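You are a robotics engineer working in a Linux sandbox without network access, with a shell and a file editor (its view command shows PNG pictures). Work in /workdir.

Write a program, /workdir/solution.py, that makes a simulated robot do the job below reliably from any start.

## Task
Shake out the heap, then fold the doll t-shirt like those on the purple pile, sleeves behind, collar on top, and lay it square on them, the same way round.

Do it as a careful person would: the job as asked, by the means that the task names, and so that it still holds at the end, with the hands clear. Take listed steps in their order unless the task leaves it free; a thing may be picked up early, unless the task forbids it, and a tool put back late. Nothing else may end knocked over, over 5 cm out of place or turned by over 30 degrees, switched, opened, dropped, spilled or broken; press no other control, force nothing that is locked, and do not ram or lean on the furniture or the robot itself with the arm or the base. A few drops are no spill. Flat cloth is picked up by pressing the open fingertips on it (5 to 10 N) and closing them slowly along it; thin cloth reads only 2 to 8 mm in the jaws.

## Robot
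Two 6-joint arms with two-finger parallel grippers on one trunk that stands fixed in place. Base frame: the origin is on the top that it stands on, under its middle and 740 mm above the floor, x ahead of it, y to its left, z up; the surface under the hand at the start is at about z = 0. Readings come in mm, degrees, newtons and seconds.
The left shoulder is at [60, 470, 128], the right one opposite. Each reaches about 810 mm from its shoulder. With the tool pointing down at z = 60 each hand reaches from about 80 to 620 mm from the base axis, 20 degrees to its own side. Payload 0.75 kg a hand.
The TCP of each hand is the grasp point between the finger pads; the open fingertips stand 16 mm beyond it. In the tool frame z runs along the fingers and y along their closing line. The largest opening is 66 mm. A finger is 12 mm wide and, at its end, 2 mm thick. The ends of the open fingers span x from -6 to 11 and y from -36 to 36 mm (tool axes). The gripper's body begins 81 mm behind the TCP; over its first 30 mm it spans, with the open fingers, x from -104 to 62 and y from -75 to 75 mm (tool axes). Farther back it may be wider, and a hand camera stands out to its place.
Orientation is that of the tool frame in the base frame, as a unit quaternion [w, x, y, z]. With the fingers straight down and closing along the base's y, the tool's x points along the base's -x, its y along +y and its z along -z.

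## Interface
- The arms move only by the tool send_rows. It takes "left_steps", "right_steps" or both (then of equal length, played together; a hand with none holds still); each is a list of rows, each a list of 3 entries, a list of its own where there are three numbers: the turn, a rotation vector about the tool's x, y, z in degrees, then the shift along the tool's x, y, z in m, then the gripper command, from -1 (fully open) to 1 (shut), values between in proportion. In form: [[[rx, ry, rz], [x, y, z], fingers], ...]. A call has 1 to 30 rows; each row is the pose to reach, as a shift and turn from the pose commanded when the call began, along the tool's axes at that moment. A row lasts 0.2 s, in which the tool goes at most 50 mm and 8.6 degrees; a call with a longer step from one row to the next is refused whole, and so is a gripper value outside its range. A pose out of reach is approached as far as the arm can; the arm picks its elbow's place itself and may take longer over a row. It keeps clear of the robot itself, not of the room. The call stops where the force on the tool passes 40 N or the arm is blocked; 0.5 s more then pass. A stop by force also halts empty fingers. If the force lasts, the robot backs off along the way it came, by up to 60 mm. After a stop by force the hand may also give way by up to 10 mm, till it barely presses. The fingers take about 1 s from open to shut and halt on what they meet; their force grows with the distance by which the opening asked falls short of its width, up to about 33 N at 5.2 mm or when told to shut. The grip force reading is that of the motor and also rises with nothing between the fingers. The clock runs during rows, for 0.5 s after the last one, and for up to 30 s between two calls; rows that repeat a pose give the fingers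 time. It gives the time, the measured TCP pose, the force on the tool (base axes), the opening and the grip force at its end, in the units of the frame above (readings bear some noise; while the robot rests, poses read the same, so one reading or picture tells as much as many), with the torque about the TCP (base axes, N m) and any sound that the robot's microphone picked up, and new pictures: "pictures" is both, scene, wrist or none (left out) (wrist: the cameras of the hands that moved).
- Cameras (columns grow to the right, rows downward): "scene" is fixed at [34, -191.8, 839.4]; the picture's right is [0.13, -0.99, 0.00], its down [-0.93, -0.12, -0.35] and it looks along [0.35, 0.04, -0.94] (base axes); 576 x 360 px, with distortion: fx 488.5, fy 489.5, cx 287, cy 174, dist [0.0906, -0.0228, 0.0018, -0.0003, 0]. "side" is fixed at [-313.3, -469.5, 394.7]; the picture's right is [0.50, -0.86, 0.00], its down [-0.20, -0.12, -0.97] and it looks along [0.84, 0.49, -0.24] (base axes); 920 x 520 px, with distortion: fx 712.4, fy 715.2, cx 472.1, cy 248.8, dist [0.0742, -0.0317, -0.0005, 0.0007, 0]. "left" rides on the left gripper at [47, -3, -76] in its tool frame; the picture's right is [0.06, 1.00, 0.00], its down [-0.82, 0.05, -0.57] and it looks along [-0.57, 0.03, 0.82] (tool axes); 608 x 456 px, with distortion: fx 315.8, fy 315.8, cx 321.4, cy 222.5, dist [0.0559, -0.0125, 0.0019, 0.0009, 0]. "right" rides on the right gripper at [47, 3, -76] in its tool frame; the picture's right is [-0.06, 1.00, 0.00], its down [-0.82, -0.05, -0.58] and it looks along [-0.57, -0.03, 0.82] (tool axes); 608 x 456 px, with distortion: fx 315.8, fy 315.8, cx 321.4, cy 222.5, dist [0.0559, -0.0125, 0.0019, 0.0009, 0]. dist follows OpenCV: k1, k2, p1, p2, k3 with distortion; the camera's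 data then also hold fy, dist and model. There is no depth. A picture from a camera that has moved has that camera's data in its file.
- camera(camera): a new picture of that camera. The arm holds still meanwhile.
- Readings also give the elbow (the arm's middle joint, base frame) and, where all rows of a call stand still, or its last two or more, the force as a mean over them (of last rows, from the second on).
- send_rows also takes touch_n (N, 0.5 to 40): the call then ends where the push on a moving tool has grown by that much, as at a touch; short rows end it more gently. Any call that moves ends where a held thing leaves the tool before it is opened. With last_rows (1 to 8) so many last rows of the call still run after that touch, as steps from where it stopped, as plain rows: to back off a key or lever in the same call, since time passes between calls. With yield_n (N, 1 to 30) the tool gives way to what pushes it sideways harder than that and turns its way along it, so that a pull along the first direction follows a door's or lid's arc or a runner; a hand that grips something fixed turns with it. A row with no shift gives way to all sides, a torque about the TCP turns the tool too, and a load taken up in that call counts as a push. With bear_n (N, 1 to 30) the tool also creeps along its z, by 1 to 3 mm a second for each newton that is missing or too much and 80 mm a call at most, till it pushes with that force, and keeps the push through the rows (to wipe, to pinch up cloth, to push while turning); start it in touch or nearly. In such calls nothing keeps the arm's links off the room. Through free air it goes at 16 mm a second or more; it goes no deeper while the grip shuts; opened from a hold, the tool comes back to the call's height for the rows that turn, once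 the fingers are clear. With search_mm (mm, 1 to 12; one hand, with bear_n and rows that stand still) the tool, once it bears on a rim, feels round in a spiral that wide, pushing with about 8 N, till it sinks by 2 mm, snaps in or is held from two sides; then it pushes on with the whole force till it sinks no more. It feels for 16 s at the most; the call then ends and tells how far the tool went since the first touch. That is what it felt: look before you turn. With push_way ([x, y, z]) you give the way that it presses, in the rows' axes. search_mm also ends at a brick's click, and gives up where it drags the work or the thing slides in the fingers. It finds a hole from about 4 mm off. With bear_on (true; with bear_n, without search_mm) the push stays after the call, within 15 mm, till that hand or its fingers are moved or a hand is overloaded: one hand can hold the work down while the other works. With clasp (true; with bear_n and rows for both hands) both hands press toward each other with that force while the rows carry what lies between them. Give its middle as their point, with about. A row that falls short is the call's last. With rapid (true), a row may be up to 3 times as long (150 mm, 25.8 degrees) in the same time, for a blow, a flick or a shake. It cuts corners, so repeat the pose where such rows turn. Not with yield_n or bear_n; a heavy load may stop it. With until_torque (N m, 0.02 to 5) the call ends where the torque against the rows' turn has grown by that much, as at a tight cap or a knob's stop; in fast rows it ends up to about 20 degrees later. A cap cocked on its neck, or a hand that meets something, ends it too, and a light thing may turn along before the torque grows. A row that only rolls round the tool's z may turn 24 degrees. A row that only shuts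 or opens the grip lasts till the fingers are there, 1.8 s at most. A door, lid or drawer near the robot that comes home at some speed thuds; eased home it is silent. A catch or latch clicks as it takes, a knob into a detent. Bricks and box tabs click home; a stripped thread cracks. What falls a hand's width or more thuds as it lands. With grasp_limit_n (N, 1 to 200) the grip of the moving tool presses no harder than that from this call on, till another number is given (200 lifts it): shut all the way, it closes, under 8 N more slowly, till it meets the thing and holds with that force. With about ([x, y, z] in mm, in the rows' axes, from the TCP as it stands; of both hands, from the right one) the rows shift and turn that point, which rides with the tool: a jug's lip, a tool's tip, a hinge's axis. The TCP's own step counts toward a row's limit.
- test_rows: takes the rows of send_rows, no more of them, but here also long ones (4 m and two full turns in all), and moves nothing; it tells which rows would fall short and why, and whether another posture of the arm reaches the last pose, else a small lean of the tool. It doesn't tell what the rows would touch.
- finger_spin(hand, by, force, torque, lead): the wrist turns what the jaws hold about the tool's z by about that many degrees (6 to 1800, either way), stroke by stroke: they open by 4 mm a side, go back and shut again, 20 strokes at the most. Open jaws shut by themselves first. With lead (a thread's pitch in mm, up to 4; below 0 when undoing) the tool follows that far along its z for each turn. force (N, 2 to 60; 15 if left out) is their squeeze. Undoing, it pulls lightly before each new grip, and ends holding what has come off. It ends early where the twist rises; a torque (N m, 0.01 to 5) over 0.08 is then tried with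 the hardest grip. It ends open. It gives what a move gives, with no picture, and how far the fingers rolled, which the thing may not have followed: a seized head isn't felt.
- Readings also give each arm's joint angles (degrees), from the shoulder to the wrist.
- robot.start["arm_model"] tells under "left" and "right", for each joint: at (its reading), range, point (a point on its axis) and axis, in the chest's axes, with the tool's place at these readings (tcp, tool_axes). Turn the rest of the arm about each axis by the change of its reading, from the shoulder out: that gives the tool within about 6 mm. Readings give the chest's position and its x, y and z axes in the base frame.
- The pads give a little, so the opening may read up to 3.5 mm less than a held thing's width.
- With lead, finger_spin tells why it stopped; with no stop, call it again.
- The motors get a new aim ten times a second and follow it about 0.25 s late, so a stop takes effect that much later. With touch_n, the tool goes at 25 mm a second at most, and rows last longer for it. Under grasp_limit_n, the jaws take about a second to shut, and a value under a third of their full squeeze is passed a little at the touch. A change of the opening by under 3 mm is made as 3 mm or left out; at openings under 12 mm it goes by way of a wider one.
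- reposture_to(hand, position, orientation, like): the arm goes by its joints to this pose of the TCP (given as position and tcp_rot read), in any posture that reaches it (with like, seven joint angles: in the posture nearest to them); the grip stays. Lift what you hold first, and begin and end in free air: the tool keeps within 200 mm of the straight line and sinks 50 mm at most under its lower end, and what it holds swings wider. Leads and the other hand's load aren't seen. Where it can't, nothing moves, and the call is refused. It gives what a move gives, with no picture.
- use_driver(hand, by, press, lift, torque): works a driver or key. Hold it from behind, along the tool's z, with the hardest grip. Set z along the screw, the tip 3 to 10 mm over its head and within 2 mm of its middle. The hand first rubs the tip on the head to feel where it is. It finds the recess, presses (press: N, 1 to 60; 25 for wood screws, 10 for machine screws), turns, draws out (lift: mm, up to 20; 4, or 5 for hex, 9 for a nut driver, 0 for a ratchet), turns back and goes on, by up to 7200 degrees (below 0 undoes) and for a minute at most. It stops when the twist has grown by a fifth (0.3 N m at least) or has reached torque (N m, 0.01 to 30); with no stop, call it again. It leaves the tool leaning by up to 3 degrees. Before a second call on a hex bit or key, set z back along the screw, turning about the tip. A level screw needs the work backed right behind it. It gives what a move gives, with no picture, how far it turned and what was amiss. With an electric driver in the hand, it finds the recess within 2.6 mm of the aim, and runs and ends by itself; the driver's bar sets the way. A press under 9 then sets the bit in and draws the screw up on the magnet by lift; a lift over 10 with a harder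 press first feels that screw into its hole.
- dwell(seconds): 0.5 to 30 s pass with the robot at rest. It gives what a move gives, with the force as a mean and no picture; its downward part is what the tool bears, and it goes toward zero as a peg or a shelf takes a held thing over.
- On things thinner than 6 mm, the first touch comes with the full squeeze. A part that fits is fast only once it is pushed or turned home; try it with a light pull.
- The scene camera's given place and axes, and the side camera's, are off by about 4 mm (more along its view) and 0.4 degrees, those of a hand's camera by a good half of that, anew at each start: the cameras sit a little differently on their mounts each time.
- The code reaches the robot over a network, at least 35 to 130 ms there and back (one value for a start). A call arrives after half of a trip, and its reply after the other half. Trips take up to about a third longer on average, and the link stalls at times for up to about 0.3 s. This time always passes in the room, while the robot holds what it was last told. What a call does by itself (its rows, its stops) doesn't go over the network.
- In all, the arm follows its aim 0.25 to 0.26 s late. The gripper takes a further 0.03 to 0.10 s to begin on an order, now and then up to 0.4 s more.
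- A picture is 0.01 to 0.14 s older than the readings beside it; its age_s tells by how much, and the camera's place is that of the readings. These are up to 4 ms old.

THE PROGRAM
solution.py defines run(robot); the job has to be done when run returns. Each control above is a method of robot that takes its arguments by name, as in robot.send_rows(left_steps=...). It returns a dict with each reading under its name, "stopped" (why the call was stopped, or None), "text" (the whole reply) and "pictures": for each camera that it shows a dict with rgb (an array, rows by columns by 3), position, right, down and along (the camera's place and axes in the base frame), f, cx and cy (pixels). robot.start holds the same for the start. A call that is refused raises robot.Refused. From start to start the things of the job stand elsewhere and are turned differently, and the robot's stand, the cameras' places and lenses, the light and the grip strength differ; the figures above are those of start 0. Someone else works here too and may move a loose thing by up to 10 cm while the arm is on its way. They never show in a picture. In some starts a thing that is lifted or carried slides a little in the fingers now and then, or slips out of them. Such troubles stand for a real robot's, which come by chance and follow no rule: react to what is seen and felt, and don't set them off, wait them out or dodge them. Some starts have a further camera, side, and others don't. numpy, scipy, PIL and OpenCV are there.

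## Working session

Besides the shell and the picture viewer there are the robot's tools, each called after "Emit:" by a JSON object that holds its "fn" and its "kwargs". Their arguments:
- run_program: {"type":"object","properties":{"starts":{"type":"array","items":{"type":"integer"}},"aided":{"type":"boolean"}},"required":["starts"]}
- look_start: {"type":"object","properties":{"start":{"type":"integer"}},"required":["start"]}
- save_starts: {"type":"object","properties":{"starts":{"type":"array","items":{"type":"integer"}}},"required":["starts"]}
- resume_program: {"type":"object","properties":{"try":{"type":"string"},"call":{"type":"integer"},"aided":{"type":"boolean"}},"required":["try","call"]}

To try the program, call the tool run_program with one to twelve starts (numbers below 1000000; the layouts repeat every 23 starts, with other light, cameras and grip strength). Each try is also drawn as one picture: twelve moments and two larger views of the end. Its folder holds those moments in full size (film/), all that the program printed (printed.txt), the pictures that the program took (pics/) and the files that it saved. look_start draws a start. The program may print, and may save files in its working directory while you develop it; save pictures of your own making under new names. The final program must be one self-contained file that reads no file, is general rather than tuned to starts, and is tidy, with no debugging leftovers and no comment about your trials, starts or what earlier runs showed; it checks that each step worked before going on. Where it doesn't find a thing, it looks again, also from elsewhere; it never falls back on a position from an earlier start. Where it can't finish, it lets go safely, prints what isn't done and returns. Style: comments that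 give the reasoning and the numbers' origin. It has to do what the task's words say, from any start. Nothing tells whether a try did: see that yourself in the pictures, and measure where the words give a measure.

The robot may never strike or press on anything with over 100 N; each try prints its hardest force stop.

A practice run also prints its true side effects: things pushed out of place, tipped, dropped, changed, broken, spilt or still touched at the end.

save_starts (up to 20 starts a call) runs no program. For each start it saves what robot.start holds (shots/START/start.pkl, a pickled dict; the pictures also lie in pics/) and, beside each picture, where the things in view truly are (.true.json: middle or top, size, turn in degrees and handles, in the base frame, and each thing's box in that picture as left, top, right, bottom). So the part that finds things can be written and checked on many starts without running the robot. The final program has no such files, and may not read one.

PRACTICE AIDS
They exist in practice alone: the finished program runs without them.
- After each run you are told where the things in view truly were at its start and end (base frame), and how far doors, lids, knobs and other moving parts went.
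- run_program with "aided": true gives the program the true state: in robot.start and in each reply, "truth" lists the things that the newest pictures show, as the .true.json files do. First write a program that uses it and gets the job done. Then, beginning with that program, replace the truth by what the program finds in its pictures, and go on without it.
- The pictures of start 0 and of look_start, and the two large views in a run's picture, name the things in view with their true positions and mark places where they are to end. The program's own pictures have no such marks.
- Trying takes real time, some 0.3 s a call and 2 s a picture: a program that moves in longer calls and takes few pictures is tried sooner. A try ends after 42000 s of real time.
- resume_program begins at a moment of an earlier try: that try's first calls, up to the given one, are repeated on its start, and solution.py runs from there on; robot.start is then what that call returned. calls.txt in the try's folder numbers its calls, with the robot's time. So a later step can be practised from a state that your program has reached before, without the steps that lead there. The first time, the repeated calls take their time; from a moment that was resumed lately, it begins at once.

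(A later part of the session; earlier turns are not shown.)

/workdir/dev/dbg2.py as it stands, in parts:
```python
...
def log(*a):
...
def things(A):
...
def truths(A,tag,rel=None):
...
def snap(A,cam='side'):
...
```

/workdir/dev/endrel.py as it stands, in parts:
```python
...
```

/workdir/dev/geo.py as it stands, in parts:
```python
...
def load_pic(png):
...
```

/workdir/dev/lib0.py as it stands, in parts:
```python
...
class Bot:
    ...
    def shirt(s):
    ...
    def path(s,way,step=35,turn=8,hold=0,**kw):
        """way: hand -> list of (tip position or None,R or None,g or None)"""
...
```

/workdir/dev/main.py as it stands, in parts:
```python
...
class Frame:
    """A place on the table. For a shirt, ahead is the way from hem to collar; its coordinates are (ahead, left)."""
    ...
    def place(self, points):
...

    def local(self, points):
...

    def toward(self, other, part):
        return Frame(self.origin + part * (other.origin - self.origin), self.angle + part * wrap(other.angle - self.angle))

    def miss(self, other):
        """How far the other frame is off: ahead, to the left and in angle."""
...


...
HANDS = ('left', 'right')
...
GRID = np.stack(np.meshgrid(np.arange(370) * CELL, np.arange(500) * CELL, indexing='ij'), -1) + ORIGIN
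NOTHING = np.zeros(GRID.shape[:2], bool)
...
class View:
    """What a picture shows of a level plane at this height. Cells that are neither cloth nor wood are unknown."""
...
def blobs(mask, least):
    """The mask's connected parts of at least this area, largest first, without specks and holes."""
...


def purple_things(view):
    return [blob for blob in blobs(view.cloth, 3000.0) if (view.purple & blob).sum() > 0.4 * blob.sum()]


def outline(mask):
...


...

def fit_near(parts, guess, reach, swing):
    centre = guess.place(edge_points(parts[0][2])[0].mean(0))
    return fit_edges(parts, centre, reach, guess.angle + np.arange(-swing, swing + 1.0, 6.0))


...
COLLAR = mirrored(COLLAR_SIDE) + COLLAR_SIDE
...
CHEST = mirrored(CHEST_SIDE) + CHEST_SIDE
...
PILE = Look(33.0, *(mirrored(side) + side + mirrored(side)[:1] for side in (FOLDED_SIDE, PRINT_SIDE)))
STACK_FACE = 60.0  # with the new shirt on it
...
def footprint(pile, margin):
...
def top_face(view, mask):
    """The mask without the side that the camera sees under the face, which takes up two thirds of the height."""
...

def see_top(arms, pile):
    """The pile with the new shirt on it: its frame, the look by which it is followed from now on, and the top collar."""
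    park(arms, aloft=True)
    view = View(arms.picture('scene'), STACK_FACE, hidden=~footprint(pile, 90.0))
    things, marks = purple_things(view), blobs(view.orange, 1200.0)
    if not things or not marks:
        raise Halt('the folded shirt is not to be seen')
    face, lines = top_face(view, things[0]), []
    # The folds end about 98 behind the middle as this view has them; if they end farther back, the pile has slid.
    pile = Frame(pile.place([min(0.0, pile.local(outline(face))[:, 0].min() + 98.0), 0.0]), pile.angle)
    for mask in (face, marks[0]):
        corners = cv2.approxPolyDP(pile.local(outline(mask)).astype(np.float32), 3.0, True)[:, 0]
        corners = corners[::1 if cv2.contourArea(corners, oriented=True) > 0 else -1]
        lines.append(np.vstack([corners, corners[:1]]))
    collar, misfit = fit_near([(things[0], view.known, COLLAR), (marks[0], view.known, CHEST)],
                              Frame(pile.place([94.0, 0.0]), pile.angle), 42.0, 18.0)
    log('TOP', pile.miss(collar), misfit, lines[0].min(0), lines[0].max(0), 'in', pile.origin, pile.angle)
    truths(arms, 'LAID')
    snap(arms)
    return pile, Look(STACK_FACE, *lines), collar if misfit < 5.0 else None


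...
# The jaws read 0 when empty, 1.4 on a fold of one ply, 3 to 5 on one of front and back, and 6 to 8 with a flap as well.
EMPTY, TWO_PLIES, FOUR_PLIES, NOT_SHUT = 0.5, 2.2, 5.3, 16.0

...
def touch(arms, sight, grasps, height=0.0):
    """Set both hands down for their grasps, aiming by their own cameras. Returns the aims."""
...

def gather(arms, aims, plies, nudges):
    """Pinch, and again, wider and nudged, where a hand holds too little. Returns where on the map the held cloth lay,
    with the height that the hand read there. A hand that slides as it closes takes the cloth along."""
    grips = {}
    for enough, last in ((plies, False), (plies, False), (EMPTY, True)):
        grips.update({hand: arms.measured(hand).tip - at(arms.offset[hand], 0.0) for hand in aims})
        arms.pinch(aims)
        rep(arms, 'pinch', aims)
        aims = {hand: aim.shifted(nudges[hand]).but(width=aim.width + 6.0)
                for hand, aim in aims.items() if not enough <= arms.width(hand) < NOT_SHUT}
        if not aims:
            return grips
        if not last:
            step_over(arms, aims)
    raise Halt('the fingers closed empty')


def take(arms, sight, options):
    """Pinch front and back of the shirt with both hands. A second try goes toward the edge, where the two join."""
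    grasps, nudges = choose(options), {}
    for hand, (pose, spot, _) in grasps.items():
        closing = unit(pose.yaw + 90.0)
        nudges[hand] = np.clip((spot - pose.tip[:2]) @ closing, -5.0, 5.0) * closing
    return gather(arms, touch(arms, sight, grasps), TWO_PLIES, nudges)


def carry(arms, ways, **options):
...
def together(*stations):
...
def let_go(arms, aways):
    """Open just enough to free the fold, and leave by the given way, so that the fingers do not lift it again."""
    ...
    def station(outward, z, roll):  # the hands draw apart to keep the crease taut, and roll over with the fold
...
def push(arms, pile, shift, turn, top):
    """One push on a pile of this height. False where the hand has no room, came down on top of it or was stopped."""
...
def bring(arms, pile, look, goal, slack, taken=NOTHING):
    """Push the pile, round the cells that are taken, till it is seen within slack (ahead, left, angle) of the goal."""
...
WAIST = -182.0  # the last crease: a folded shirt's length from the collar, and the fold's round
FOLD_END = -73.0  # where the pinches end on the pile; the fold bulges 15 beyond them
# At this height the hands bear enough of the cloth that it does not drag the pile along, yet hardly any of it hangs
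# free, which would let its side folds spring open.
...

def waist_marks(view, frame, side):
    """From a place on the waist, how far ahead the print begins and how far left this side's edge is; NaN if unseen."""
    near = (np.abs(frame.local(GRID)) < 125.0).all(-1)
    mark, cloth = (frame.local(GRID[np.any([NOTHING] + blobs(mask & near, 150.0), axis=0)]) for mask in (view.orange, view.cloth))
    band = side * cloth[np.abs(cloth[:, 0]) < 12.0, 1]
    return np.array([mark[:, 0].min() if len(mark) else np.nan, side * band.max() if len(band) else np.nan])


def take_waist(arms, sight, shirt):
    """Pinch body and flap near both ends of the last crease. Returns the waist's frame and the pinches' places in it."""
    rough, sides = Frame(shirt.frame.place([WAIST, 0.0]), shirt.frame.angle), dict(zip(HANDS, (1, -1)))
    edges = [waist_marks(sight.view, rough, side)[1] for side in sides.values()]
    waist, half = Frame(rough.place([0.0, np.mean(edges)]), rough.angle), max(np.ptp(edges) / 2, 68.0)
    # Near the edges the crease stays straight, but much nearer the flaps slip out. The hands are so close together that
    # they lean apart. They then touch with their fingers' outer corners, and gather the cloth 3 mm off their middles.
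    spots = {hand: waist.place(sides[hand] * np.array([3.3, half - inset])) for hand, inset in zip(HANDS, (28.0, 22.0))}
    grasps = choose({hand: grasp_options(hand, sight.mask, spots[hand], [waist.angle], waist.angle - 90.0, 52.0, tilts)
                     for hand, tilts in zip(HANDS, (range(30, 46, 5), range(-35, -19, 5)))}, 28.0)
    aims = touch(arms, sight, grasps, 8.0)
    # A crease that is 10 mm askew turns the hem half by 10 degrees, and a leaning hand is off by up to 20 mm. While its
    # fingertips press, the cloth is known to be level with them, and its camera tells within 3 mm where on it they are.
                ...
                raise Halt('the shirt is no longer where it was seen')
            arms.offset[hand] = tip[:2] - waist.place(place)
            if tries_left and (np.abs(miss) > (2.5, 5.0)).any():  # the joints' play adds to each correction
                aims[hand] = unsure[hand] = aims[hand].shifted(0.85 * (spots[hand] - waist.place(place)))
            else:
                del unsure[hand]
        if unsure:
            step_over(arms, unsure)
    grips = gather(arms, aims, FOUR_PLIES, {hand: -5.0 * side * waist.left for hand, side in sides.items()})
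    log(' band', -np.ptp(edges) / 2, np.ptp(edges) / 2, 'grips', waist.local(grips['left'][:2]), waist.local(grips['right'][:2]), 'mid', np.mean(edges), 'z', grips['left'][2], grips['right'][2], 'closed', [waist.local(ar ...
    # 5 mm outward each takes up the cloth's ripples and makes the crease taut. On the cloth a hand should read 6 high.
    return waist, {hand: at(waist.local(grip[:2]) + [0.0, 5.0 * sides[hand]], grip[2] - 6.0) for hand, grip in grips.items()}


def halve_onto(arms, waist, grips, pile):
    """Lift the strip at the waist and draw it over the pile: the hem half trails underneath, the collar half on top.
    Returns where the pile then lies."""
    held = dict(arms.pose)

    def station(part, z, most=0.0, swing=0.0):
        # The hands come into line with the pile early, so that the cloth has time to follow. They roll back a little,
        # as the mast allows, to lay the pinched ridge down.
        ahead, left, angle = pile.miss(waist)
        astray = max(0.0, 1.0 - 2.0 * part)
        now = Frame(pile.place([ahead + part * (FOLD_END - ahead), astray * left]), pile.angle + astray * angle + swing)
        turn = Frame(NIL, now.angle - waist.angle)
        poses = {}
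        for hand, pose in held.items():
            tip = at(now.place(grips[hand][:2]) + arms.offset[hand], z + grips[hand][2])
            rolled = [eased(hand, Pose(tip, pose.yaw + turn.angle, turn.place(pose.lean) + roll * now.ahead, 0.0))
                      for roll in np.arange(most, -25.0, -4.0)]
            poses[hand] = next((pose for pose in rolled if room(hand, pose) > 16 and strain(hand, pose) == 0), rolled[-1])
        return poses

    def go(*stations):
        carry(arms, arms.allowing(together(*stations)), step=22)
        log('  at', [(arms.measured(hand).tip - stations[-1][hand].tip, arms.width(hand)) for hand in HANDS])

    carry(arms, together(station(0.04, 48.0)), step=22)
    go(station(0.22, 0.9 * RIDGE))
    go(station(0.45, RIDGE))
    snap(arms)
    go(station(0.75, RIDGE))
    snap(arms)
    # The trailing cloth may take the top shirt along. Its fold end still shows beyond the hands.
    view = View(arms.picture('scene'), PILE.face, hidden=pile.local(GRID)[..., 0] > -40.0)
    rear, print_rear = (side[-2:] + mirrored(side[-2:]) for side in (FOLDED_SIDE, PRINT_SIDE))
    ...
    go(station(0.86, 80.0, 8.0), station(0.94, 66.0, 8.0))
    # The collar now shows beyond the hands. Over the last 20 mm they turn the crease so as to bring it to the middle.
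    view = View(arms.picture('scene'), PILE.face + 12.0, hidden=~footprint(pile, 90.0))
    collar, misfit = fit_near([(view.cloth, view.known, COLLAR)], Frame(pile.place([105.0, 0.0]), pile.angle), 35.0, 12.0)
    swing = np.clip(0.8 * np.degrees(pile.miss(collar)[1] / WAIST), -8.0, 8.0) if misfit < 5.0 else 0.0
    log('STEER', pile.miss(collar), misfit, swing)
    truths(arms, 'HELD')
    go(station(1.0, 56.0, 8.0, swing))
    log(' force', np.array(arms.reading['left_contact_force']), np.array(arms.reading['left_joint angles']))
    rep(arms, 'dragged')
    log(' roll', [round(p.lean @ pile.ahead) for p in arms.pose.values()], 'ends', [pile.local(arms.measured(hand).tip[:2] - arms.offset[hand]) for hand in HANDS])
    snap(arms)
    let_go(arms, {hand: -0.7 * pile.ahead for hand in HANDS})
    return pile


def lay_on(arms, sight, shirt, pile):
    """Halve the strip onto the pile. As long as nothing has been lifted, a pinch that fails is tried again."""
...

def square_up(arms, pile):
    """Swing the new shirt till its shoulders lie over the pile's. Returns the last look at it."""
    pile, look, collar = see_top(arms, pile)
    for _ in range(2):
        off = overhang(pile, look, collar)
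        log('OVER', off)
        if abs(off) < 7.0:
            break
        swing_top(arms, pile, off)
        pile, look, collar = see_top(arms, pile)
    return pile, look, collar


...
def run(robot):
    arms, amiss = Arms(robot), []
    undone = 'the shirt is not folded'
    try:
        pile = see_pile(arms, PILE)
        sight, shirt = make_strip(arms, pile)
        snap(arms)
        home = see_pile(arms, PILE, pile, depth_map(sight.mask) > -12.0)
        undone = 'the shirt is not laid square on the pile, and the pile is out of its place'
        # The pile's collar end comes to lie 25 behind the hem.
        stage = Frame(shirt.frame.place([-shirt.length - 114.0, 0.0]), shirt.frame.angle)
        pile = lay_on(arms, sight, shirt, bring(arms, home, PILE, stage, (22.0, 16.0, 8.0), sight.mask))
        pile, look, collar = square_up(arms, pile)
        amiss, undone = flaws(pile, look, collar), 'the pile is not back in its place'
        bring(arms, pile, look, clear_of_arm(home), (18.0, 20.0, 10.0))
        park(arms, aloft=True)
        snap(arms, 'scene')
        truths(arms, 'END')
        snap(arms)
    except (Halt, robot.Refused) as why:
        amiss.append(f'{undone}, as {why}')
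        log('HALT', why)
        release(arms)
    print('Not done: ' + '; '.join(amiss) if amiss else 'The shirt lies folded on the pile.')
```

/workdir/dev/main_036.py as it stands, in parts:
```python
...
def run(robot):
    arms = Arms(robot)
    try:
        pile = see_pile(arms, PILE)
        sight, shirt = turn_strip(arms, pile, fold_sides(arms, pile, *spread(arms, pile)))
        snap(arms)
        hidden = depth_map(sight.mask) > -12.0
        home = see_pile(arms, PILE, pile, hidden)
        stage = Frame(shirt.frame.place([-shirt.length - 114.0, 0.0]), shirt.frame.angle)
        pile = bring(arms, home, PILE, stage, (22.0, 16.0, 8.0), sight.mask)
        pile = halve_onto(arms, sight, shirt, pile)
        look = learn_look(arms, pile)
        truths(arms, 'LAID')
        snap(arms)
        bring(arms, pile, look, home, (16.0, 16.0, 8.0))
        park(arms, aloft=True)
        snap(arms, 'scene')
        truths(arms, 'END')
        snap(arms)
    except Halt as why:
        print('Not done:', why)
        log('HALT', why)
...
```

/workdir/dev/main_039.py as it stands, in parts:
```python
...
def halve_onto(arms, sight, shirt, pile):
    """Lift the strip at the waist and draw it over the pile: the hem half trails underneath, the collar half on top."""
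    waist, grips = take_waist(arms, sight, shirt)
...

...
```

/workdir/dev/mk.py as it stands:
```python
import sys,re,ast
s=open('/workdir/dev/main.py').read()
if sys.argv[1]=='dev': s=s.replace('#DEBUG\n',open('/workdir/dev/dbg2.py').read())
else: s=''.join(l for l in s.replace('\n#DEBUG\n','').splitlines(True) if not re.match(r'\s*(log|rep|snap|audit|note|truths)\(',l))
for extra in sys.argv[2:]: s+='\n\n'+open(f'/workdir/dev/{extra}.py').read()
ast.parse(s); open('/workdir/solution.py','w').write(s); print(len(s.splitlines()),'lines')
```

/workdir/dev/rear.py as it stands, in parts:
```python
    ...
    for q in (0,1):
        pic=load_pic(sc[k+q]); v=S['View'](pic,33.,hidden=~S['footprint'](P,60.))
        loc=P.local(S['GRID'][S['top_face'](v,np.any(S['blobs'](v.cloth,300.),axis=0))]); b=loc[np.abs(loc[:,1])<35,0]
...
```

```bash
cd /workdir && cat > dev/level.py <<'E'
"""level.py run... : slope of the closing line as read at the last gauge picture (+ = the finger toward the collar is higher)"""
import sys,glob,re
sys.path.insert(0,'/workdir/dev')
from geo import *
from fake import S
F=S['Frame']; n=lambda s:[float(x) for x in re.findall(r'-?\d+\.?\d*',s)]
CAM={'left':np.array([[0.06,1,0],[-.82,.05,-.57],[-.57,.03,.82]]),'right':np.array([[-.06,1,0],[-.82,-.05,-.58],[-.57,-.03,.82]])}
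R=[]
for run in sys.argv[1:]:
  for d in sorted(glob.glob(f'/workdir/runs/{run}_start*')):
    L=open(d+'/log.txt').read().split('\n')
    if not any(l.startswith('MID') for l in L): continue
    k=[i for i,l in enumerate(L) if l.startswith('BROUGHT')][0]; ly=n([l for l in L[:k] if l.startswith('lying')][-1]); ah=np.append(S['unit'](ly[8]),0)
    sc=sorted(glob.glob(d+'/pics/*_scene.png')); m=[j for j,x in enumerate(L) if x.startswith('MID')][-1]; last=sc[1+sum(1 for l in L[:m] if l.startswith(('LOOK','PILE')))]
    p=[l for l in L[k:] if l.startswith('pinch')][0]; w=[float(x) for x in re.findall(r'w=([\d.]+)',p)]; row=[]
    for h in('left','right'):
        f=[f for f in sorted(glob.glob(d+f'/pics/*_{h}.png')) if f.split('/')[-1]<last.split('/')[-1]][-1]; pic=load_pic(f)
        A=np.array([pic['right'],pic['down'],pic['along']]).T@CAM[h]; y=A[:,1]*np.sign(A[:,1]@ah)
        g=n([l for l in L[k:] if l.startswith(' gauge '+h)][-1])
        row+=[np.degrees(np.arcsin(y[2])),g[2],g[3],g[6]]
    R.append(row+w); print(d.split('start')[1],'L',np.round(row[:4],1).tolist(),w[0],' R',np.round(row[4:],1).tolist(),w[1])
R=np.array(R); print(R.mean(0).round(1).tolist(),R.std(0).round(1).tolist())
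print('left w corr',[round(np.corrcoef(R[:,i],R[:,8])[0,1],2) for i in range(4)],'right',[round(np.corrcoef(R[:,4+i],R[:,9])[0,1],2) for i in range(4)])
E
python3 dev/level.py 038 039 040
```

```text
102 L [-0.0, -14.0, 7.0, 8.2] 7.6  R [0.0, -1.0, -11.0, 13.3] 7.8
104 L [0.8, 7.0, -3.0, 10.4] 7.0  R [0.0, -0.0, 2.0, 9.5] 6.8
107 L [0.6, -3.0, 2.0, 16.0] 6.7  R [-0.0, -6.0, 11.0, 7.0] 6.2
126 L [-0.0, -4.0, 4.0, 8.1] 7.3  R [0.2, 3.0, -2.0, 13.4] 7.3
127 L [-0.0, -1.0, 0.0, 9.9] 4.9  R [-0.2, -11.0, 1.0, 9.6] 5.8
133 L [0.0, 6.0, 8.0, 6.3] 4.9  R [0.2, 7.0, -11.0, 8.3] 5.7
135 L [0.9, -12.0, 15.0, 8.1] 7.8  R [-0.2, -14.0, 8.0, 10.4] 7.7
142 L [0.8, 9.0, 10.0, 8.3] 6.8  R [0.1, 1.0, 4.0, 7.2] 6.8
145 L [0.1, -7.0, 17.0, 7.2] 5.3  R [-0.1, -13.0, -6.0, 9.7] 7.4
149 L [0.1, -7.0, 5.0, 8.2] 6.9  R [0.2, 1.0, 8.0, 13.6] 8.3
150 L [0.9, 10.0, -3.0, 9.5] 7.3  R [-0.0, -1.0, -3.0, 7.9] 7.6
151 L [-0.1, -4.0, 6.0, 12.0] 6.5  R [-0.2, -8.0, 7.0, 9.5] 7.3
13 L [0.6, 1.0, 4.0, 11.9] 3.8  R [0.4, -2.0, -2.0, -0.5] 5.6
14 L [0.1, -25.0, -3.0, 9.3] 6.1  R [-0.0, -14.0, -1.0, 7.1] 6.1
154 L [1.0, -15.0, 4.0, 7.3] 7.5  R [0.2, -7.0, -6.0, 9.0] 8.7
155 L [0.9, -5.0, -1.0, 10.4] 7.6  R [0.3, -11.0, -3.0, 3.2] 6.5
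158 L [0.2, 0.0, 3.0, 6.6] 7.3  R [0.5, 0.0, -3.0, 2.7] 6.8
16 L [1.1, -11.0, -10.0, 8.4] 5.6  R [0.2, -10.0, -15.0, 7.6] 5.9
17 L [0.8, 7.0, 8.0, 9.3] 4.1  R [0.4, -2.0, -4.0, 3.0] 6.1
21 L [-0.2, 12.0, -4.0, 15.0] 7.4  R [0.1, 4.0, 2.0, 8.8] 8.3
22 L [-0.1, 1.0, 19.0, 4.8] 7.8  R [0.4, -7.0, 13.0, 4.4] 7.5
23 L [0.3, -6.0, 14.0, 4.0] 6.7  R [0.3, -5.0, -2.0, 6.8] 7.5
24 L [1.0, -13.0, 2.0, 7.2] 6.4  R [0.2, -10.0, -5.0, 0.8] 7.2
200 L [0.6, -2.0, -4.0, 9.2] 7.8  R [-0.2, 6.0, -13.0, 8.5] 7.8
201 L [0.2, -10.0, -6.0, 10.9] 7.7  R [0.2, -17.0, -6.0, 3.3] 8.5
202 L [0.7, -4.0, 6.0, 3.7] 7.6  R [0.1, -4.0, -5.0, 7.8] 7.6
203 L [0.9, 1.0, 10.0, 11.7] 6.4  R [0.4, -3.0, -11.0, 7.6] 4.8
204 L [0.2, -1.0, -6.0, 6.5] 7.4  R [0.9, 3.0, -12.0, 2.5] 7.8
205 L [-0.1, 1.0, 0.0, 15.6] 4.2  R [0.7, -4.0, 3.0, 8.3] 6.1
206 L [-0.1, 1.0, 8.0, 5.0] 6.7  R [0.7, -4.0, -11.0, 4.4] 7.0
207 L [0.9, -2.0, 13.0, 4.3] 8.3  R [0.5, -5.0, 6.0, 6.8] 8.5
208 L [1.1, -1.0, 9.0, 7.6] 6.4  R [0.1, 1.0, -0.0, 0.1] 7.6
209 L [0.8, -8.0, 2.0, 9.9] 6.0  R [0.3, -12.0, 2.0, 3.7] 7.0
210 L [0.5, -29.0, 17.0, 3.5] 5.3  R [0.4, -21.0, 2.0, -1.4] 7.5
211 L [-0.1, -10.0, 4.0, 7.4] 7.2  R [0.2, -17.0, -3.0, 7.3] 7.7
[0.4, -3.9, 4.5, 8.6, 0.2, -5.2, -1.9, 6.6, 6.6, 7.1] [0.4, 8.8, 7.1, 3.1, 0.3, 6.9, 6.9, 3.8, 1.2, 0.9]
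left w corr [np.float64(0.07), np.float64(-0.04), np.float64(-0.04), np.float64(-0.25)] right [np.float64(-0.05), np.float64(-0.04), np.float64(0.16), np.float64(0.14)]
```

```bash
cd /workdir && cat > dev/sidesw.py <<'E'
"""sidesw.py run... : the strip's left and right extents from the collar-print line, the tuck pinches, and the packet's shoulders"""
import sys,glob,re
sys.path.insert(0,'/workdir/dev')
from geo import *
from fake import S
F=S['Frame']; n=lambda s:[float(x) for x in re.findall(r'-?\d+\.?\d*',s)]; R=[]
for run in sys.argv[1:]:
  for d in sorted(glob.glob(f'/workdir/runs/{run}_start*')):
    L=open(d+'/log.txt').read().split('\n'); sc=sorted(glob.glob(d+'/pics/*_scene.png')); e=[l for l in L if l.startswith('END pile')]
    if not e: continue
    row=[]
    for k in [i for i,l in enumerate(L) if l.startswith('lying')][-3:-1]:
        ly=n(L[k]); sh=F(ly[:2],ly[8]); pic=load_pic(sc[sum(1 for l in L[:k+1] if l.startswith(('LOOK','PILE')))])
        v=S['View'](pic,5.); o=sh.local(S['outline'](S['purple_things'](S['View'](pic,5.,hidden=(np.abs(sh.local(S['GRID'])-[-170,0])>[200,220]).any(-1)))[0]))
        pr=sh.local(S['GRID'][v.orange&(np.abs(sh.local(S['GRID'])-[-140,0])<70).all(-1)]); pc=(pr[:,1].max()+pr[:,1].min())/2
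        ext=lambda a,s:(s*o[np.abs(o[:,0]-a)<8,1]).max()
        row+=[ext(-36,-1),ext(-145,-1)+pc,ext(-310,-1)]
    row+=[ext(-36,1),ext(-145,1)-pc,ext(-310,1)]
    fr=[n(l) for l in L if l.startswith(' from')][-2:]; l=e[0]
    c,neck=(np.array(eval(l[l.index(a)+len(a):l.index(b)])) for a,b in (('corners ',' oc'),(' neck ',' centre'))); c=np.array(sorted(c[:,:2].tolist(),key=lambda q:(q[0]>0,q[1])))
    row+=[-fr[0][1],fr[1][1],neck[0,1]-c[2,1],c[3,1]-neck[0,1]]; R.append(row); r=np.round(row).astype(int)
    print(d.split('start')[1],'R1',r[:3],'R2',r[3:6],'L',r[6:9],'pinch',r[9:11],'end R L',r[11:])
R=np.array(R); print(np.median(R,0).round(),R.std(0).round())
E
python3 dev/sidesw.py 039 040
```

```text
13 R1 [74 69 70] R2 [67 64 67] L [79 71 68] pinch [76 75] end R L [67 82]
14 R1 [72 75 69] R2 [80 79 73] L [69 65 70] pinch [76 76] end R L [85 67]
154 R1 [69 67 67] R2 [65 64 66] L [74 68 70] pinch [76 75] end R L [62 77]
155 R1 [71 70 72] R2 [80 76 75] L [68 68 70] pinch [78 74] end R L [82 75]
158 R1 [66 64 66] R2 [70 61 66] L [71 73 66] pinch [76 74] end R L [66 76]
16 R1 [71 70 71] R2 [71 64 71] L [59 69 74] pinch [77 67] end R L [64 72]
17 R1 [78 69 70] R2 [82 73 70] L [75 73 68] pinch [75 71] end R L [94 82]
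21 R1 [74 67 69] R2 [74 63 67] L [71 68 68] pinch [76 74] end R L [74 74]
22 R1 [93 79 69] R2 [100  91  78] L [78 68 71] pinch [77 75] end R L [103  75]
23 R1 [72 70 65] R2 [84 76 69] L [71 72 78] pinch [77 75] end R L [ 80 106]
24 R1 [72 70 70] R2 [84 78 77] L [71 72 73] pinch [76 74] end R L [74 81]
200 R1 [70 61 65] R2 [69 59 70] L [71 75 70] pinch [77 73] end R L [77 71]
201 R1 [72 69 69] R2 [72 67 67] L [74 71 67] pinch [76 75] end R L [65 79]
202 R1 [80 69 66] R2 [84 73 73] L [74 76 73] pinch [78 73] end R L [94 83]
203 R1 [78 72 69] R2 [84 74 72] L [68 71 70] pinch [75 73] end R L [82 87]
204 R1 [69 63 61] R2 [73 67 71] L [79 76 69] pinch [76 73] end R L [78 84]
205 R1 [79 73 70] R2 [82 73 67] L [69 66 69] pinch [77 76] end R L [98 86]
206 R1 [73 67 66] R2 [75 70 68] L [86 80 76] pinch [75 76] end R L [67 82]
207 R1 [84 72 70] R2 [91 77 71] L [76 73 68] pinch [80 71] end R L [100  82]
208 R1 [74 70 65] R2 [82 72 67] L [73 70 70] pinch [76 72] end R L [83 84]
209 R1 [75 69 69] R2 [77 65 68] L [73 76 67] pinch [75 77] end R L [72 81]
210 R1 [77 74 70] R2 [91 82 73] L [69 70 72] pinch [78 75] end R L [90 68]
211 R1 [79 70 67] R2 [78 68 67] L [71 69 70] pinch [78 75] end R L [83 67]
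[74. 70. 69. 80. 72. 70. 71. 71. 70. 76. 74. 80. 81.] [ 6.  4.  3.  8.  7.  3.  5.  4.  3.  1.  2. 12.  8.]
```

```bash
cd /workdir && cat > dev/colfit.py <<'E'
"""colfit.py run... : ways of fitting the laid shirt's collar, against the true neck"""
import sys,glob,re
sys.path.insert(0,'/workdir/dev')
from geo import *; from mont import mont
from fake import S
F=S['Frame']; n=lambda s:[float(x) for x in re.findall(r'-?\d+\.?\d*',s)]; R=[]
for run in sys.argv[1:]:
  for d in sorted(glob.glob(f'/workdir/runs/{run}_start*')):
    sc=sorted(glob.glob(d+'/pics/*_scene.png')); L=open(d+'/log.txt').read().split('\n'); k=[i for i,l in enumerate(L) if l.startswith('TOP')]
    if not k: continue
    m=[j for j,l in enumerate(L) if l.startswith('MID')][-1]; p=n(L[max(j for j in range(m) if L[j].startswith('PILE'))]); P=F(p[:2],p[2])
    i=len(sc)-1-sum(1 for l in L[k[0]:] if l.startswith('  plan'))-(1 if any(l.startswith('END') for l in L) else 0)
    for q,kk in zip(range(i-len(k)+1,i+1),k):
        l=L[kk+1]
        if not l.startswith('LAID'): continue
        if "{'name'" in l[:14]: neck=P.local(eval(l[l.index('{'):])['neck'][:2])
        else: t=n(l); neck=P.local(F(t[:2],t[2]).place(np.array(eval(l[l.index(' neck ')+6:l.index(' centre')]))[0,:2]))
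        v=S['View'](load_pic(sc[q]),60.,hidden=~S['footprint'](P,90.)); th=S['purple_things'](v)[0]; mk=S['blobs'](v.orange,1200.)[0]; g=F(P.place([94,0]),P.angle); row=[]
        fits=[S['fit_near']([(th,v.known,S['COLLAR']),(mk,v.known,[(a-e,b) for a,b in S['CHEST']])],g,42.,18.) for e in (0,10,20)]
        for c,mis in (fits[0],min(fits,key=lambda f:f[1]),fits[1],S['fit_near']([(th,v.known,S['COLLAR'])],g,35.,12.)):
            row+=[*(P.miss(c)[:2]-neck),mis]
        R.append(row)
        if np.abs(np.array(row)[[1,4,7,10]]).max()>11 or row[2]>4.6: print(d.split('start')[1],neck.round(),np.round(row,1).reshape(4,3).tolist(),int(np.argmin([f[1] for f in fits])))
R=np.array(R); print(len(R),np.median(R,0).round(1),R.std(0).round(1),sep='\n')
E
python3 dev/colfit.py 038 039 040
```

```text
102 [ 84. -35.] [[6.7, 4.6, 2.7], [6.7, 4.6, 2.7], [14.5, 58.5, 5.6], [5.3, 5.1, 2.7]] 0
104 [84.  3.] [[4.1, 4.4, 1.9], [4.1, 4.4, 1.9], [7.3, 15.7, 3.0], [4.9, 5.5, 2.3]] 0
104 [82. -2.] [[3.4, 8.1, 2.2], [3.4, 8.1, 2.2], [8.4, 12.8, 3.6], [4.8, 6.9, 2.2]] 0
133 [83.  0.] [[-0.2, 7.5, 1.8], [-0.2, 7.5, 1.8], [0.8, 11.1, 4.8], [-0.4, 7.2, 1.9]] 0
150 [79. -1.] [[0.5, 17.3, 2.3], [0.5, 17.3, 2.3], [4.6, 14.1, 3.7], [0.6, 13.6, 2.5]] 0
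150 [79. -7.] [[-0.8, 14.2, 2.6], [-0.8, 14.2, 2.6], [4.5, 20.8, 4.3], [0.6, 16.6, 2.6]] 0
150 [ 79. -12.] [[-0.1, 13.1, 2.9], [-0.1, 13.1, 2.9], [3.8, 21.6, 4.1], [1.3, 12.4, 2.7]] 0
151 [76. -6.] [[7.6, 29.4, 4.1], [7.6, 29.4, 4.1], [13.8, 46.3, 6.3], [3.5, 14.5, 2.2]] 0
13 [83. -7.] [[8.3, 9.7, 4.2], [8.3, 9.7, 4.2], [12.5, 13.4, 4.5], [11.3, 14.7, 3.0]] 0
13 [ 85. -21.] [[7.4, 6.0, 4.1], [7.4, 6.0, 4.1], [10.7, 6.0, 4.2], [9.7, 13.1, 2.5]] 0
14 [ 63. -25.] [[16.5, 4.5, 2.0], [16.5, 4.5, 2.0], [20.1, 12.1, 3.7], [17.6, 10.3, 2.9]] 0
14 [66. -4.] [[15.2, 12.2, 2.0], [15.2, 12.2, 2.0], [17.9, 3.6, 4.3], [14.3, 4.2, 2.6]] 0
154 [ 56. -26.] [[18.8, 44.5, 5.8], [18.8, 44.5, 5.8], [26.5, 55.6, 7.5], [8.1, 15.3, 4.3]] 0
16 [ 72. -34.] [[9.4, 19.6, 4.1], [12.9, 9.5, 2.9], [12.9, 9.5, 2.9], [12.1, 11.6, 3.3]] 1
16 [ 74. -14.] [[7.7, 18.0, 3.4], [12.8, 12.9, 3.0], [12.8, 12.9, 3.0], [10.4, 11.5, 3.1]] 1
17 [78. -1.] [[5.1, 3.8, 2.9], [5.1, 3.8, 2.9], [8.6, 14.1, 4.0], [6.6, 7.2, 2.8]] 0
21 [85.  1.] [[7.3, -1.6, 4.2], [7.3, -1.6, 4.2], [15.5, -43.4, 7.2], [2.4, -7.9, 3.1]] 0
22 [70. 14.] [[7.0, -3.8, 2.1], [7.0, -3.8, 2.1], [12.0, -13.3, 3.2], [8.9, -9.1, 2.2]] 0
23 [ 68. -20.] [[6.9, 5.4, 2.5], [6.9, 5.4, 2.5], [10.8, 8.9, 2.7], [8.9, 15.1, 2.7]] 0
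24 [ 68. -14.] [[11.7, 17.5, 3.2], [11.7, 17.5, 3.2], [18.3, 34.6, 5.6], [8.7, 5.8, 3.4]] 0
200 [ 80. -25.] [[1.8, 9.4, 2.6], [1.8, 9.4, 2.6], [6.7, 41.0, 4.5], [0.4, 9.6, 3.8]] 0
200 [ 81. -11.] [[0.0, 5.7, 2.1], [0.0, 5.7, 2.1], [3.4, 29.3, 4.8], [-1.0, 7.2, 2.9]] 0
200 [81. -5.] [[-1.0, 7.6, 2.5], [-1.0, 7.6, 2.5], [2.8, 24.2, 5.2], [-2.6, 11.1, 3.2]] 0
201 [ 66. -16.] [[15.7, 12.6, 2.0], [15.7, 12.6, 2.0], [21.0, 9.4, 4.4], [16.1, 9.3, 2.4]] 0
201 [ 69. -10.] [[14.1, 9.4, 1.8], [14.1, 9.4, 1.8], [16.0, 12.1, 3.5], [15.2, 9.7, 1.6]] 0
202 [63. -3.] [[12.5, -8.0, 5.2], [15.3, 9.4, 2.4], [15.3, 9.4, 2.4], [16.7, 12.7, 2.0]] 1
203 [ 77. -21.] [[7.1, 9.6, 3.2], [10.5, 13.2, 2.4], [10.5, 13.2, 2.4], [9.1, 10.3, 2.4]] 1
203 [ 78. -15.] [[6.2, 14.0, 3.3], [10.2, 8.3, 2.7], [10.2, 8.3, 2.7], [8.3, 17.7, 2.6]] 1
204 [ 84. -16.] [[0.3, 11.2, 1.9], [0.3, 11.2, 1.9], [1.0, 13.2, 4.3], [0.3, 7.4, 2.3]] 0
205 [ 64. -13.] [[11.7, 3.2, 3.2], [11.7, 3.2, 3.2], [16.7, 42.9, 6.1], [8.0, 2.2, 3.0]] 0
209 [ 69. -16.] [[13.2, 5.4, 3.2], [13.2, 5.4, 3.2], [17.4, 0.7, 3.2], [15.7, 30.8, 2.4]] 0
209 [73. -9.] [[10.3, 9.3, 2.9], [14.1, 15.0, 2.7], [14.1, 15.0, 2.7], [11.8, 23.8, 2.7]] 1
56
[ 7.  6.  2.  8.  6.  2. 11.  9.  4.  8.  7.  2.]
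[ 5.  8.  1.  5.  8.  1.  5. 16.  1.  5.  7.  0.]
```

```bash
cd /workdir && python3 - <<'E'
s=open('dev/main.py').read()
def sub(a,b,n=1):
    global s
    assert s.count(a)==n,(s.count(a),a)
    s=s.replace(a,b)
# fold end helper, used while laying and afterwards
sub('''def see_top(arms, pile):''','''def fold_end(view, pile):
    """How far ahead of the pile's middle the cloth begins: normally at the folds' end, far behind it."""
    cloth = pile.local(GRID[top_face(view, np.any([NOTHING] + blobs(view.cloth, 300.0), axis=0))])
    return cloth[np.abs(cloth[:, 1]) < 45.0, 0].min(initial=0.0)


def see_top(arms, pile):''')
sub('''    face, lines = top_face(view, things[0]), []
    # The folds end about 98 behind the middle as this view has them; if they end farther back, the pile has slid.
    pile = Frame(pile.place([min(0.0, pile.local(outline(face))[:, 0].min() + 98.0), 0.0]), pile.angle)
    for mask in (face, marks[0]):
''','''    pile, lines = pile.moved(np.clip(fold_end(view, pile) + 95.0, -60.0, 15.0)), []  # the folds show 95 behind the middle
    for mask in (top_face(view, things[0]), marks[0]):
''')
sub('''    collar, misfit = fit_near([(things[0], view.known, COLLAR), (marks[0], view.known, CHEST)],
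                              Frame(pile.place([94.0, 0.0]), pile.angle), 42.0, 18.0)
''','''    # The print tells the top collar from the pile's, whose points may show up to 10 mm beyond it.
    collar, misfit = min((fit_near([(things[0], view.known, COLLAR), (marks[0], view.known, np.array(CHEST) - [beyond, 0.0])],
                                   pile.moved(90.0), 42.0, 18.0) for beyond in (0.0, 10.0)), key=lambda fit: fit[1])
''')
sub('''    def toward(self, other, part):
        return Frame(''','''    def moved(self, ahead, left=0.0):
        return Frame(self.place([ahead, left]), self.angle)

    def toward(self, other, part):
        return Frame(''')
# no re-pinch for the flap
sub('''EMPTY, TWO_PLIES, FOUR_PLIES, NOT_SHUT = 0.5, 2.2, 5.3, 16.0''','''EMPTY, TWO_PLIES, NOT_SHUT = 0.5, 2.2, 16.0''')
sub("def gather(arms, aims, plies, nudges):","def gather(arms, aims, nudges):")
sub("((plies, False), (plies, False), (EMPTY, True))","((TWO_PLIES, False), (TWO_PLIES, False), (EMPTY, True))")
sub("touch(arms, sight, grasps), TWO_PLIES, nudges)","touch(arms, sight, grasps), nudges)")
sub("gather(arms, aims, FOUR_PLIES, {hand","gather(arms, aims, {hand")
sub('''    rough, sides = Frame(shirt.frame.place([WAIST, 0.0]), shirt.frame.angle), dict''','''    rough, sides = shirt.frame.moved(WAIST), dict''')
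sub('''waist, half = Frame(rough.place([0.0, np.mean(edges)]), rough.angle), max''','''waist, half = rough.moved(0.0, np.mean(edges)), max''')
sub('''stage = Frame(shirt.frame.place([-shirt.length - 114.0, 0.0]), shirt.frame.angle)''','''stage = shirt.frame.moved(-shirt.length - 114.0)''')
a=s.index("# At this height the hands bear"); b=s.index("def waist_marks")
s=s[:a].rstrip('\n')+'\n\n\n'+s[b:]
sub("FOLD_END = -73.0","FOLD_END = -75.0")
a=s.index("    carry(arms, together(station(0.04, 48.0)), step=22)"); b=s.index("    log(' force'")
s=s[:a]+'''    # The hands stay low till the hem half has turned over, as its side folds would spring open if it hung free. Then they
    # rise, so that the hem is drawn up over the pile's edge rather than against it.
    carry(arms, together(station(0.04, 48.0)), step=22)
    go(station(0.22, 81.0))
    go(station(0.45, 90.0))
    snap(arms)
    go(station(0.62, 100.0))
    go(station(0.78, 106.0))
    snap(arms)
    go(station(0.87, 94.0, 4.0), station(0.94, 70.0, 8.0))
    # The trailing cloth may have taken the pile's top shirt along; its fold, 86 behind the middle, then shows.
    picture, aside = arms.picture('scene'), ~footprint(pile, 90.0)
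    slid = np.clip(fold_end(View(picture, PILE.face, hidden=aside), pile) + 86.0, -35.0, 0.0)
    log('MID', slid)
    truths(arms, ' rel', pile)
    # The collar shows too. Over the last 20 mm the hands turn the crease so as to bring it to the middle.
    view = View(picture, PILE.face + 12.0, hidden=aside)
    collar, misfit = fit_near([(view.cloth, view.known, COLLAR)], pile.moved(105.0), 35.0, 12.0)
    swing = np.clip(0.8 * np.degrees(pile.miss(collar)[1] / WAIST), -8.0, 8.0) if misfit < 5.0 else 0.0
    log('STEER', pile.miss(collar), misfit, swing)
    truths(arms, 'HELD')
    go(station(1.0, 56.0, 8.0, swing, slid))
'''+s[b:]
sub("    def station(part, z, most=0.0, swing=0.0):","    def station(part, z, most=0.0, swing=0.0, farther=0.0):")
sub("[ahead + part * (FOLD_END - ahead), astray * left]","[ahead + part * (FOLD_END - ahead) + farther, astray * left]")
sub('''the collar half on top.
    Returns where the pile then lies."""''','''the collar half on top."""''')
sub('''    let_go(arms, {hand: -0.7 * pile.ahead for hand in HANDS})
    return pile
''','''    let_go(arms, {hand: -0.7 * pile.ahead for hand in HANDS})
''')
sub('''def square_up(arms, pile):
    """Swing the new shirt till its shoulders lie over the pile's. Returns the last look at it."""
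    pile, look, collar = see_top(arms, pile)
''','''def square_up(arms, before):
    """Line up the folds, and swing the new shirt till its shoulders lie over the pile's. Returns the last look at it."""
    pile, look, collar = see_top(arms, before)
    slid = pile.miss(before)[0]
    if slid > 12.0:  # the upper shirts have slid on the lowest one
        log('SLID', slid)
        push(arms, Frame(pile.origin + arms.offset['right'], pile.angle), complex(slid + 5.0), 0.0, STACK_FACE + 18.0)
        pile, look, collar = see_top(arms, before)
''')
sub('''        pile = lay_on(arms, sight, shirt, bring(arms, home, PILE, stage, (22.0, 16.0, 8.0), sight.mask))
''','''        pile = bring(arms, home, PILE, stage, (22.0, 16.0, 8.0), sight.mask)
        lay_on(arms, sight, shirt, pile)
''')
open('dev/main.py','w').write(s)
E
grep -n "RIDGE" dev/main.py; python3 dev/mk.py dev && python3 dev/dry.py v 3 | sed -n '/^ band/,/^OVER/p' | cut -c1-150; sed -i 's/for q in (0,1):\n        pic/XX/' dev/rear.py; python3 - <<'E'
import sys,glob,re
sys.path.insert(0,'/workdir/dev')
from geo import *
from fake import S
F=S['Frame']; n=lambda s:[float(x) for x in re.findall(r'-?\d+\.?\d*',s)]
class A:
    reading={}; robot=None
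    def __init__(s,p): s.p=p
    def picture(s,c): return s.p
for k in('park','snap','truths'): S[k]=lambda *a,**k:None
S['log']=lambda *a:None
for d in sorted(glob.glob('/workdir/runs/040_start*')+glob.glob('/workdir/runs/039_start15*')):
    sc=sorted(glob.glob(d+'/pics/*_scene.png')); L=open(d+'/log.txt').read().split('\n'); k=[i for i,l in enumerate(L) if l.startswith('TOP')]
    m=[j for j,l in enumerate(L) if l.startswith('MID')][-1]; p=n(L[max(j for j in range(m) if L[j].startswith('PILE'))]); P=F(p[:2],p[2])
    i=len(sc)-1-sum(1 for l in L[k[0]:] if l.startswith('  plan'))-1-len(k)+1
    pile,look,c=S['see_top'](A(load_pic(sc[i])),P)
    print(d.split('start')[1],round(S['fold_end'](S['View'](load_pic(sc[i-1]),33.,hidden=~S['footprint'](P,90.)),P)+86),round(pile.miss(P)[0]),None if c is None else pile.miss(c).round(),round(S['overhang'](pile,look,c)),S['flaws'](pile,look,c))
E
```

```text
1223 lines
 band -77.0 77.0 grips [ 1 50] [ -2 -53] mid -3.8 z 2.0 2.0 closed [([ 3, 50]), ([ -0, -53])]
  at [(([ 0, -0,  0]), 6), (([0, 0, 0]), 6)]
  at [(([0, 0, 0]), 6), (([0, 0, 0]), 6)]
  at [(([ 0, -0,  0]), 6), (([0, 0, 0]), 6)]
  at [(([0, 0, 0]), 6), (([0, 0, 0]), 6)]
  at [(([-0,  0,  0]), 6), (([-0, -0,  0]), 6)]
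MID 0.0
STEER [ 88 -12  12] 10.0 0.0
  at [(([-0,  0,  0]), 6), (([-0, -0,  0]), 6)]
 force [-0 -0  0] [-0 -4  0 99  0 85 -0]
dragged t=175.8 | l [ 156 -167   52] e=[0 0 0] w=6 | r [ 197 -266   52] e=[0 0 0] w=6
 roll [8, 8] ends [([-74,  55]), ([-77, -58])]
OVER 6.7
154 -47 49 None 0 ['the collar is not seen to lie flat on top']
155 -25 14 [96.  0.  1.] 0 []
158 -16 6 [87.  3.  4.] 0 []
200 -25 17 [ 97. -20.  -1.] -17 []
201 -2 3 [85. -6.  2.] -10 []
202 1 10 [88.  4.  2.] 0 []
203 31 0 [86. -8. -1.] -10 []
204 -7 1 [85. -2.  3.] -7 []
205 -41 34 [108.  -7.   0.] -10 []
206 -19 10 [85. -4.  3.] 0 []
207 30 11 [93. 10.  1.] 0 []
208 -11 13 [94. -1.  2.] -2 []
209 -11 5 [90. 10.  6.] 4 []
210 -4 14 [86.  4. -1.] 4 []
211 -9 10 [88. 17.  7.] 0 []
```

```bash
cd /workdir && python3 - <<'E'
s=open('dev/main.py').read()
def sub(a,b,n=1):
    global s
    assert s.count(a)==n,(s.count(a),a)
    s=s.replace(a,b)
sub('''    collar, misfit = min((fit_near([(things[0], view.known, COLLAR), (marks[0], view.known, np.array(CHEST) - [beyond, 0.0])],
                                   pile.moved(90.0), 42.0, 18.0) for beyond in (0.0, 10.0)), key=lambda fit: fit[1])
''','''    for beyond in (0.0, 10.0):
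        collar, misfit = fit_near([(things[0], view.known, COLLAR), (marks[0], view.known, np.array(CHEST) - [beyond, 0.0])],
                                  pile.moved(90.0), 42.0, 18.0)
        if misfit < 4.0:
            break
''')
sub("if slid > 12.0:","if slid > 18.0:")
open('dev/main.py','w').write(s)
E
python3 dev/mk.py dev && python3 dev/dry.py q 5 9 | cut -c1-100 | grep -vE "plan" ; cp dev/main.py dev/main_041.py
```

```text
1226 lines
The shirt lies folded on the pile.
== 5 258 s cpu 4
BROUGHT 1.0 [11 -1 -0] 147.6
   NEAR 19.2 [457 -24  -5] [ 492 -119   26]
 roll [8, 5] ends [([-77,  54]), ([-64, -55])]
BROUGHT 1.4 [-6 -0 -2] 256.6
The shirt lies folded on the pile.
== 9 265 s cpu 4
BROUGHT 1.2 [19  5 -4] 169.4
 roll [8, 8] ends [([-71,  59]), ([-72, -70])]
BROUGHT 1.0 [-15   3   1] 263.8
```

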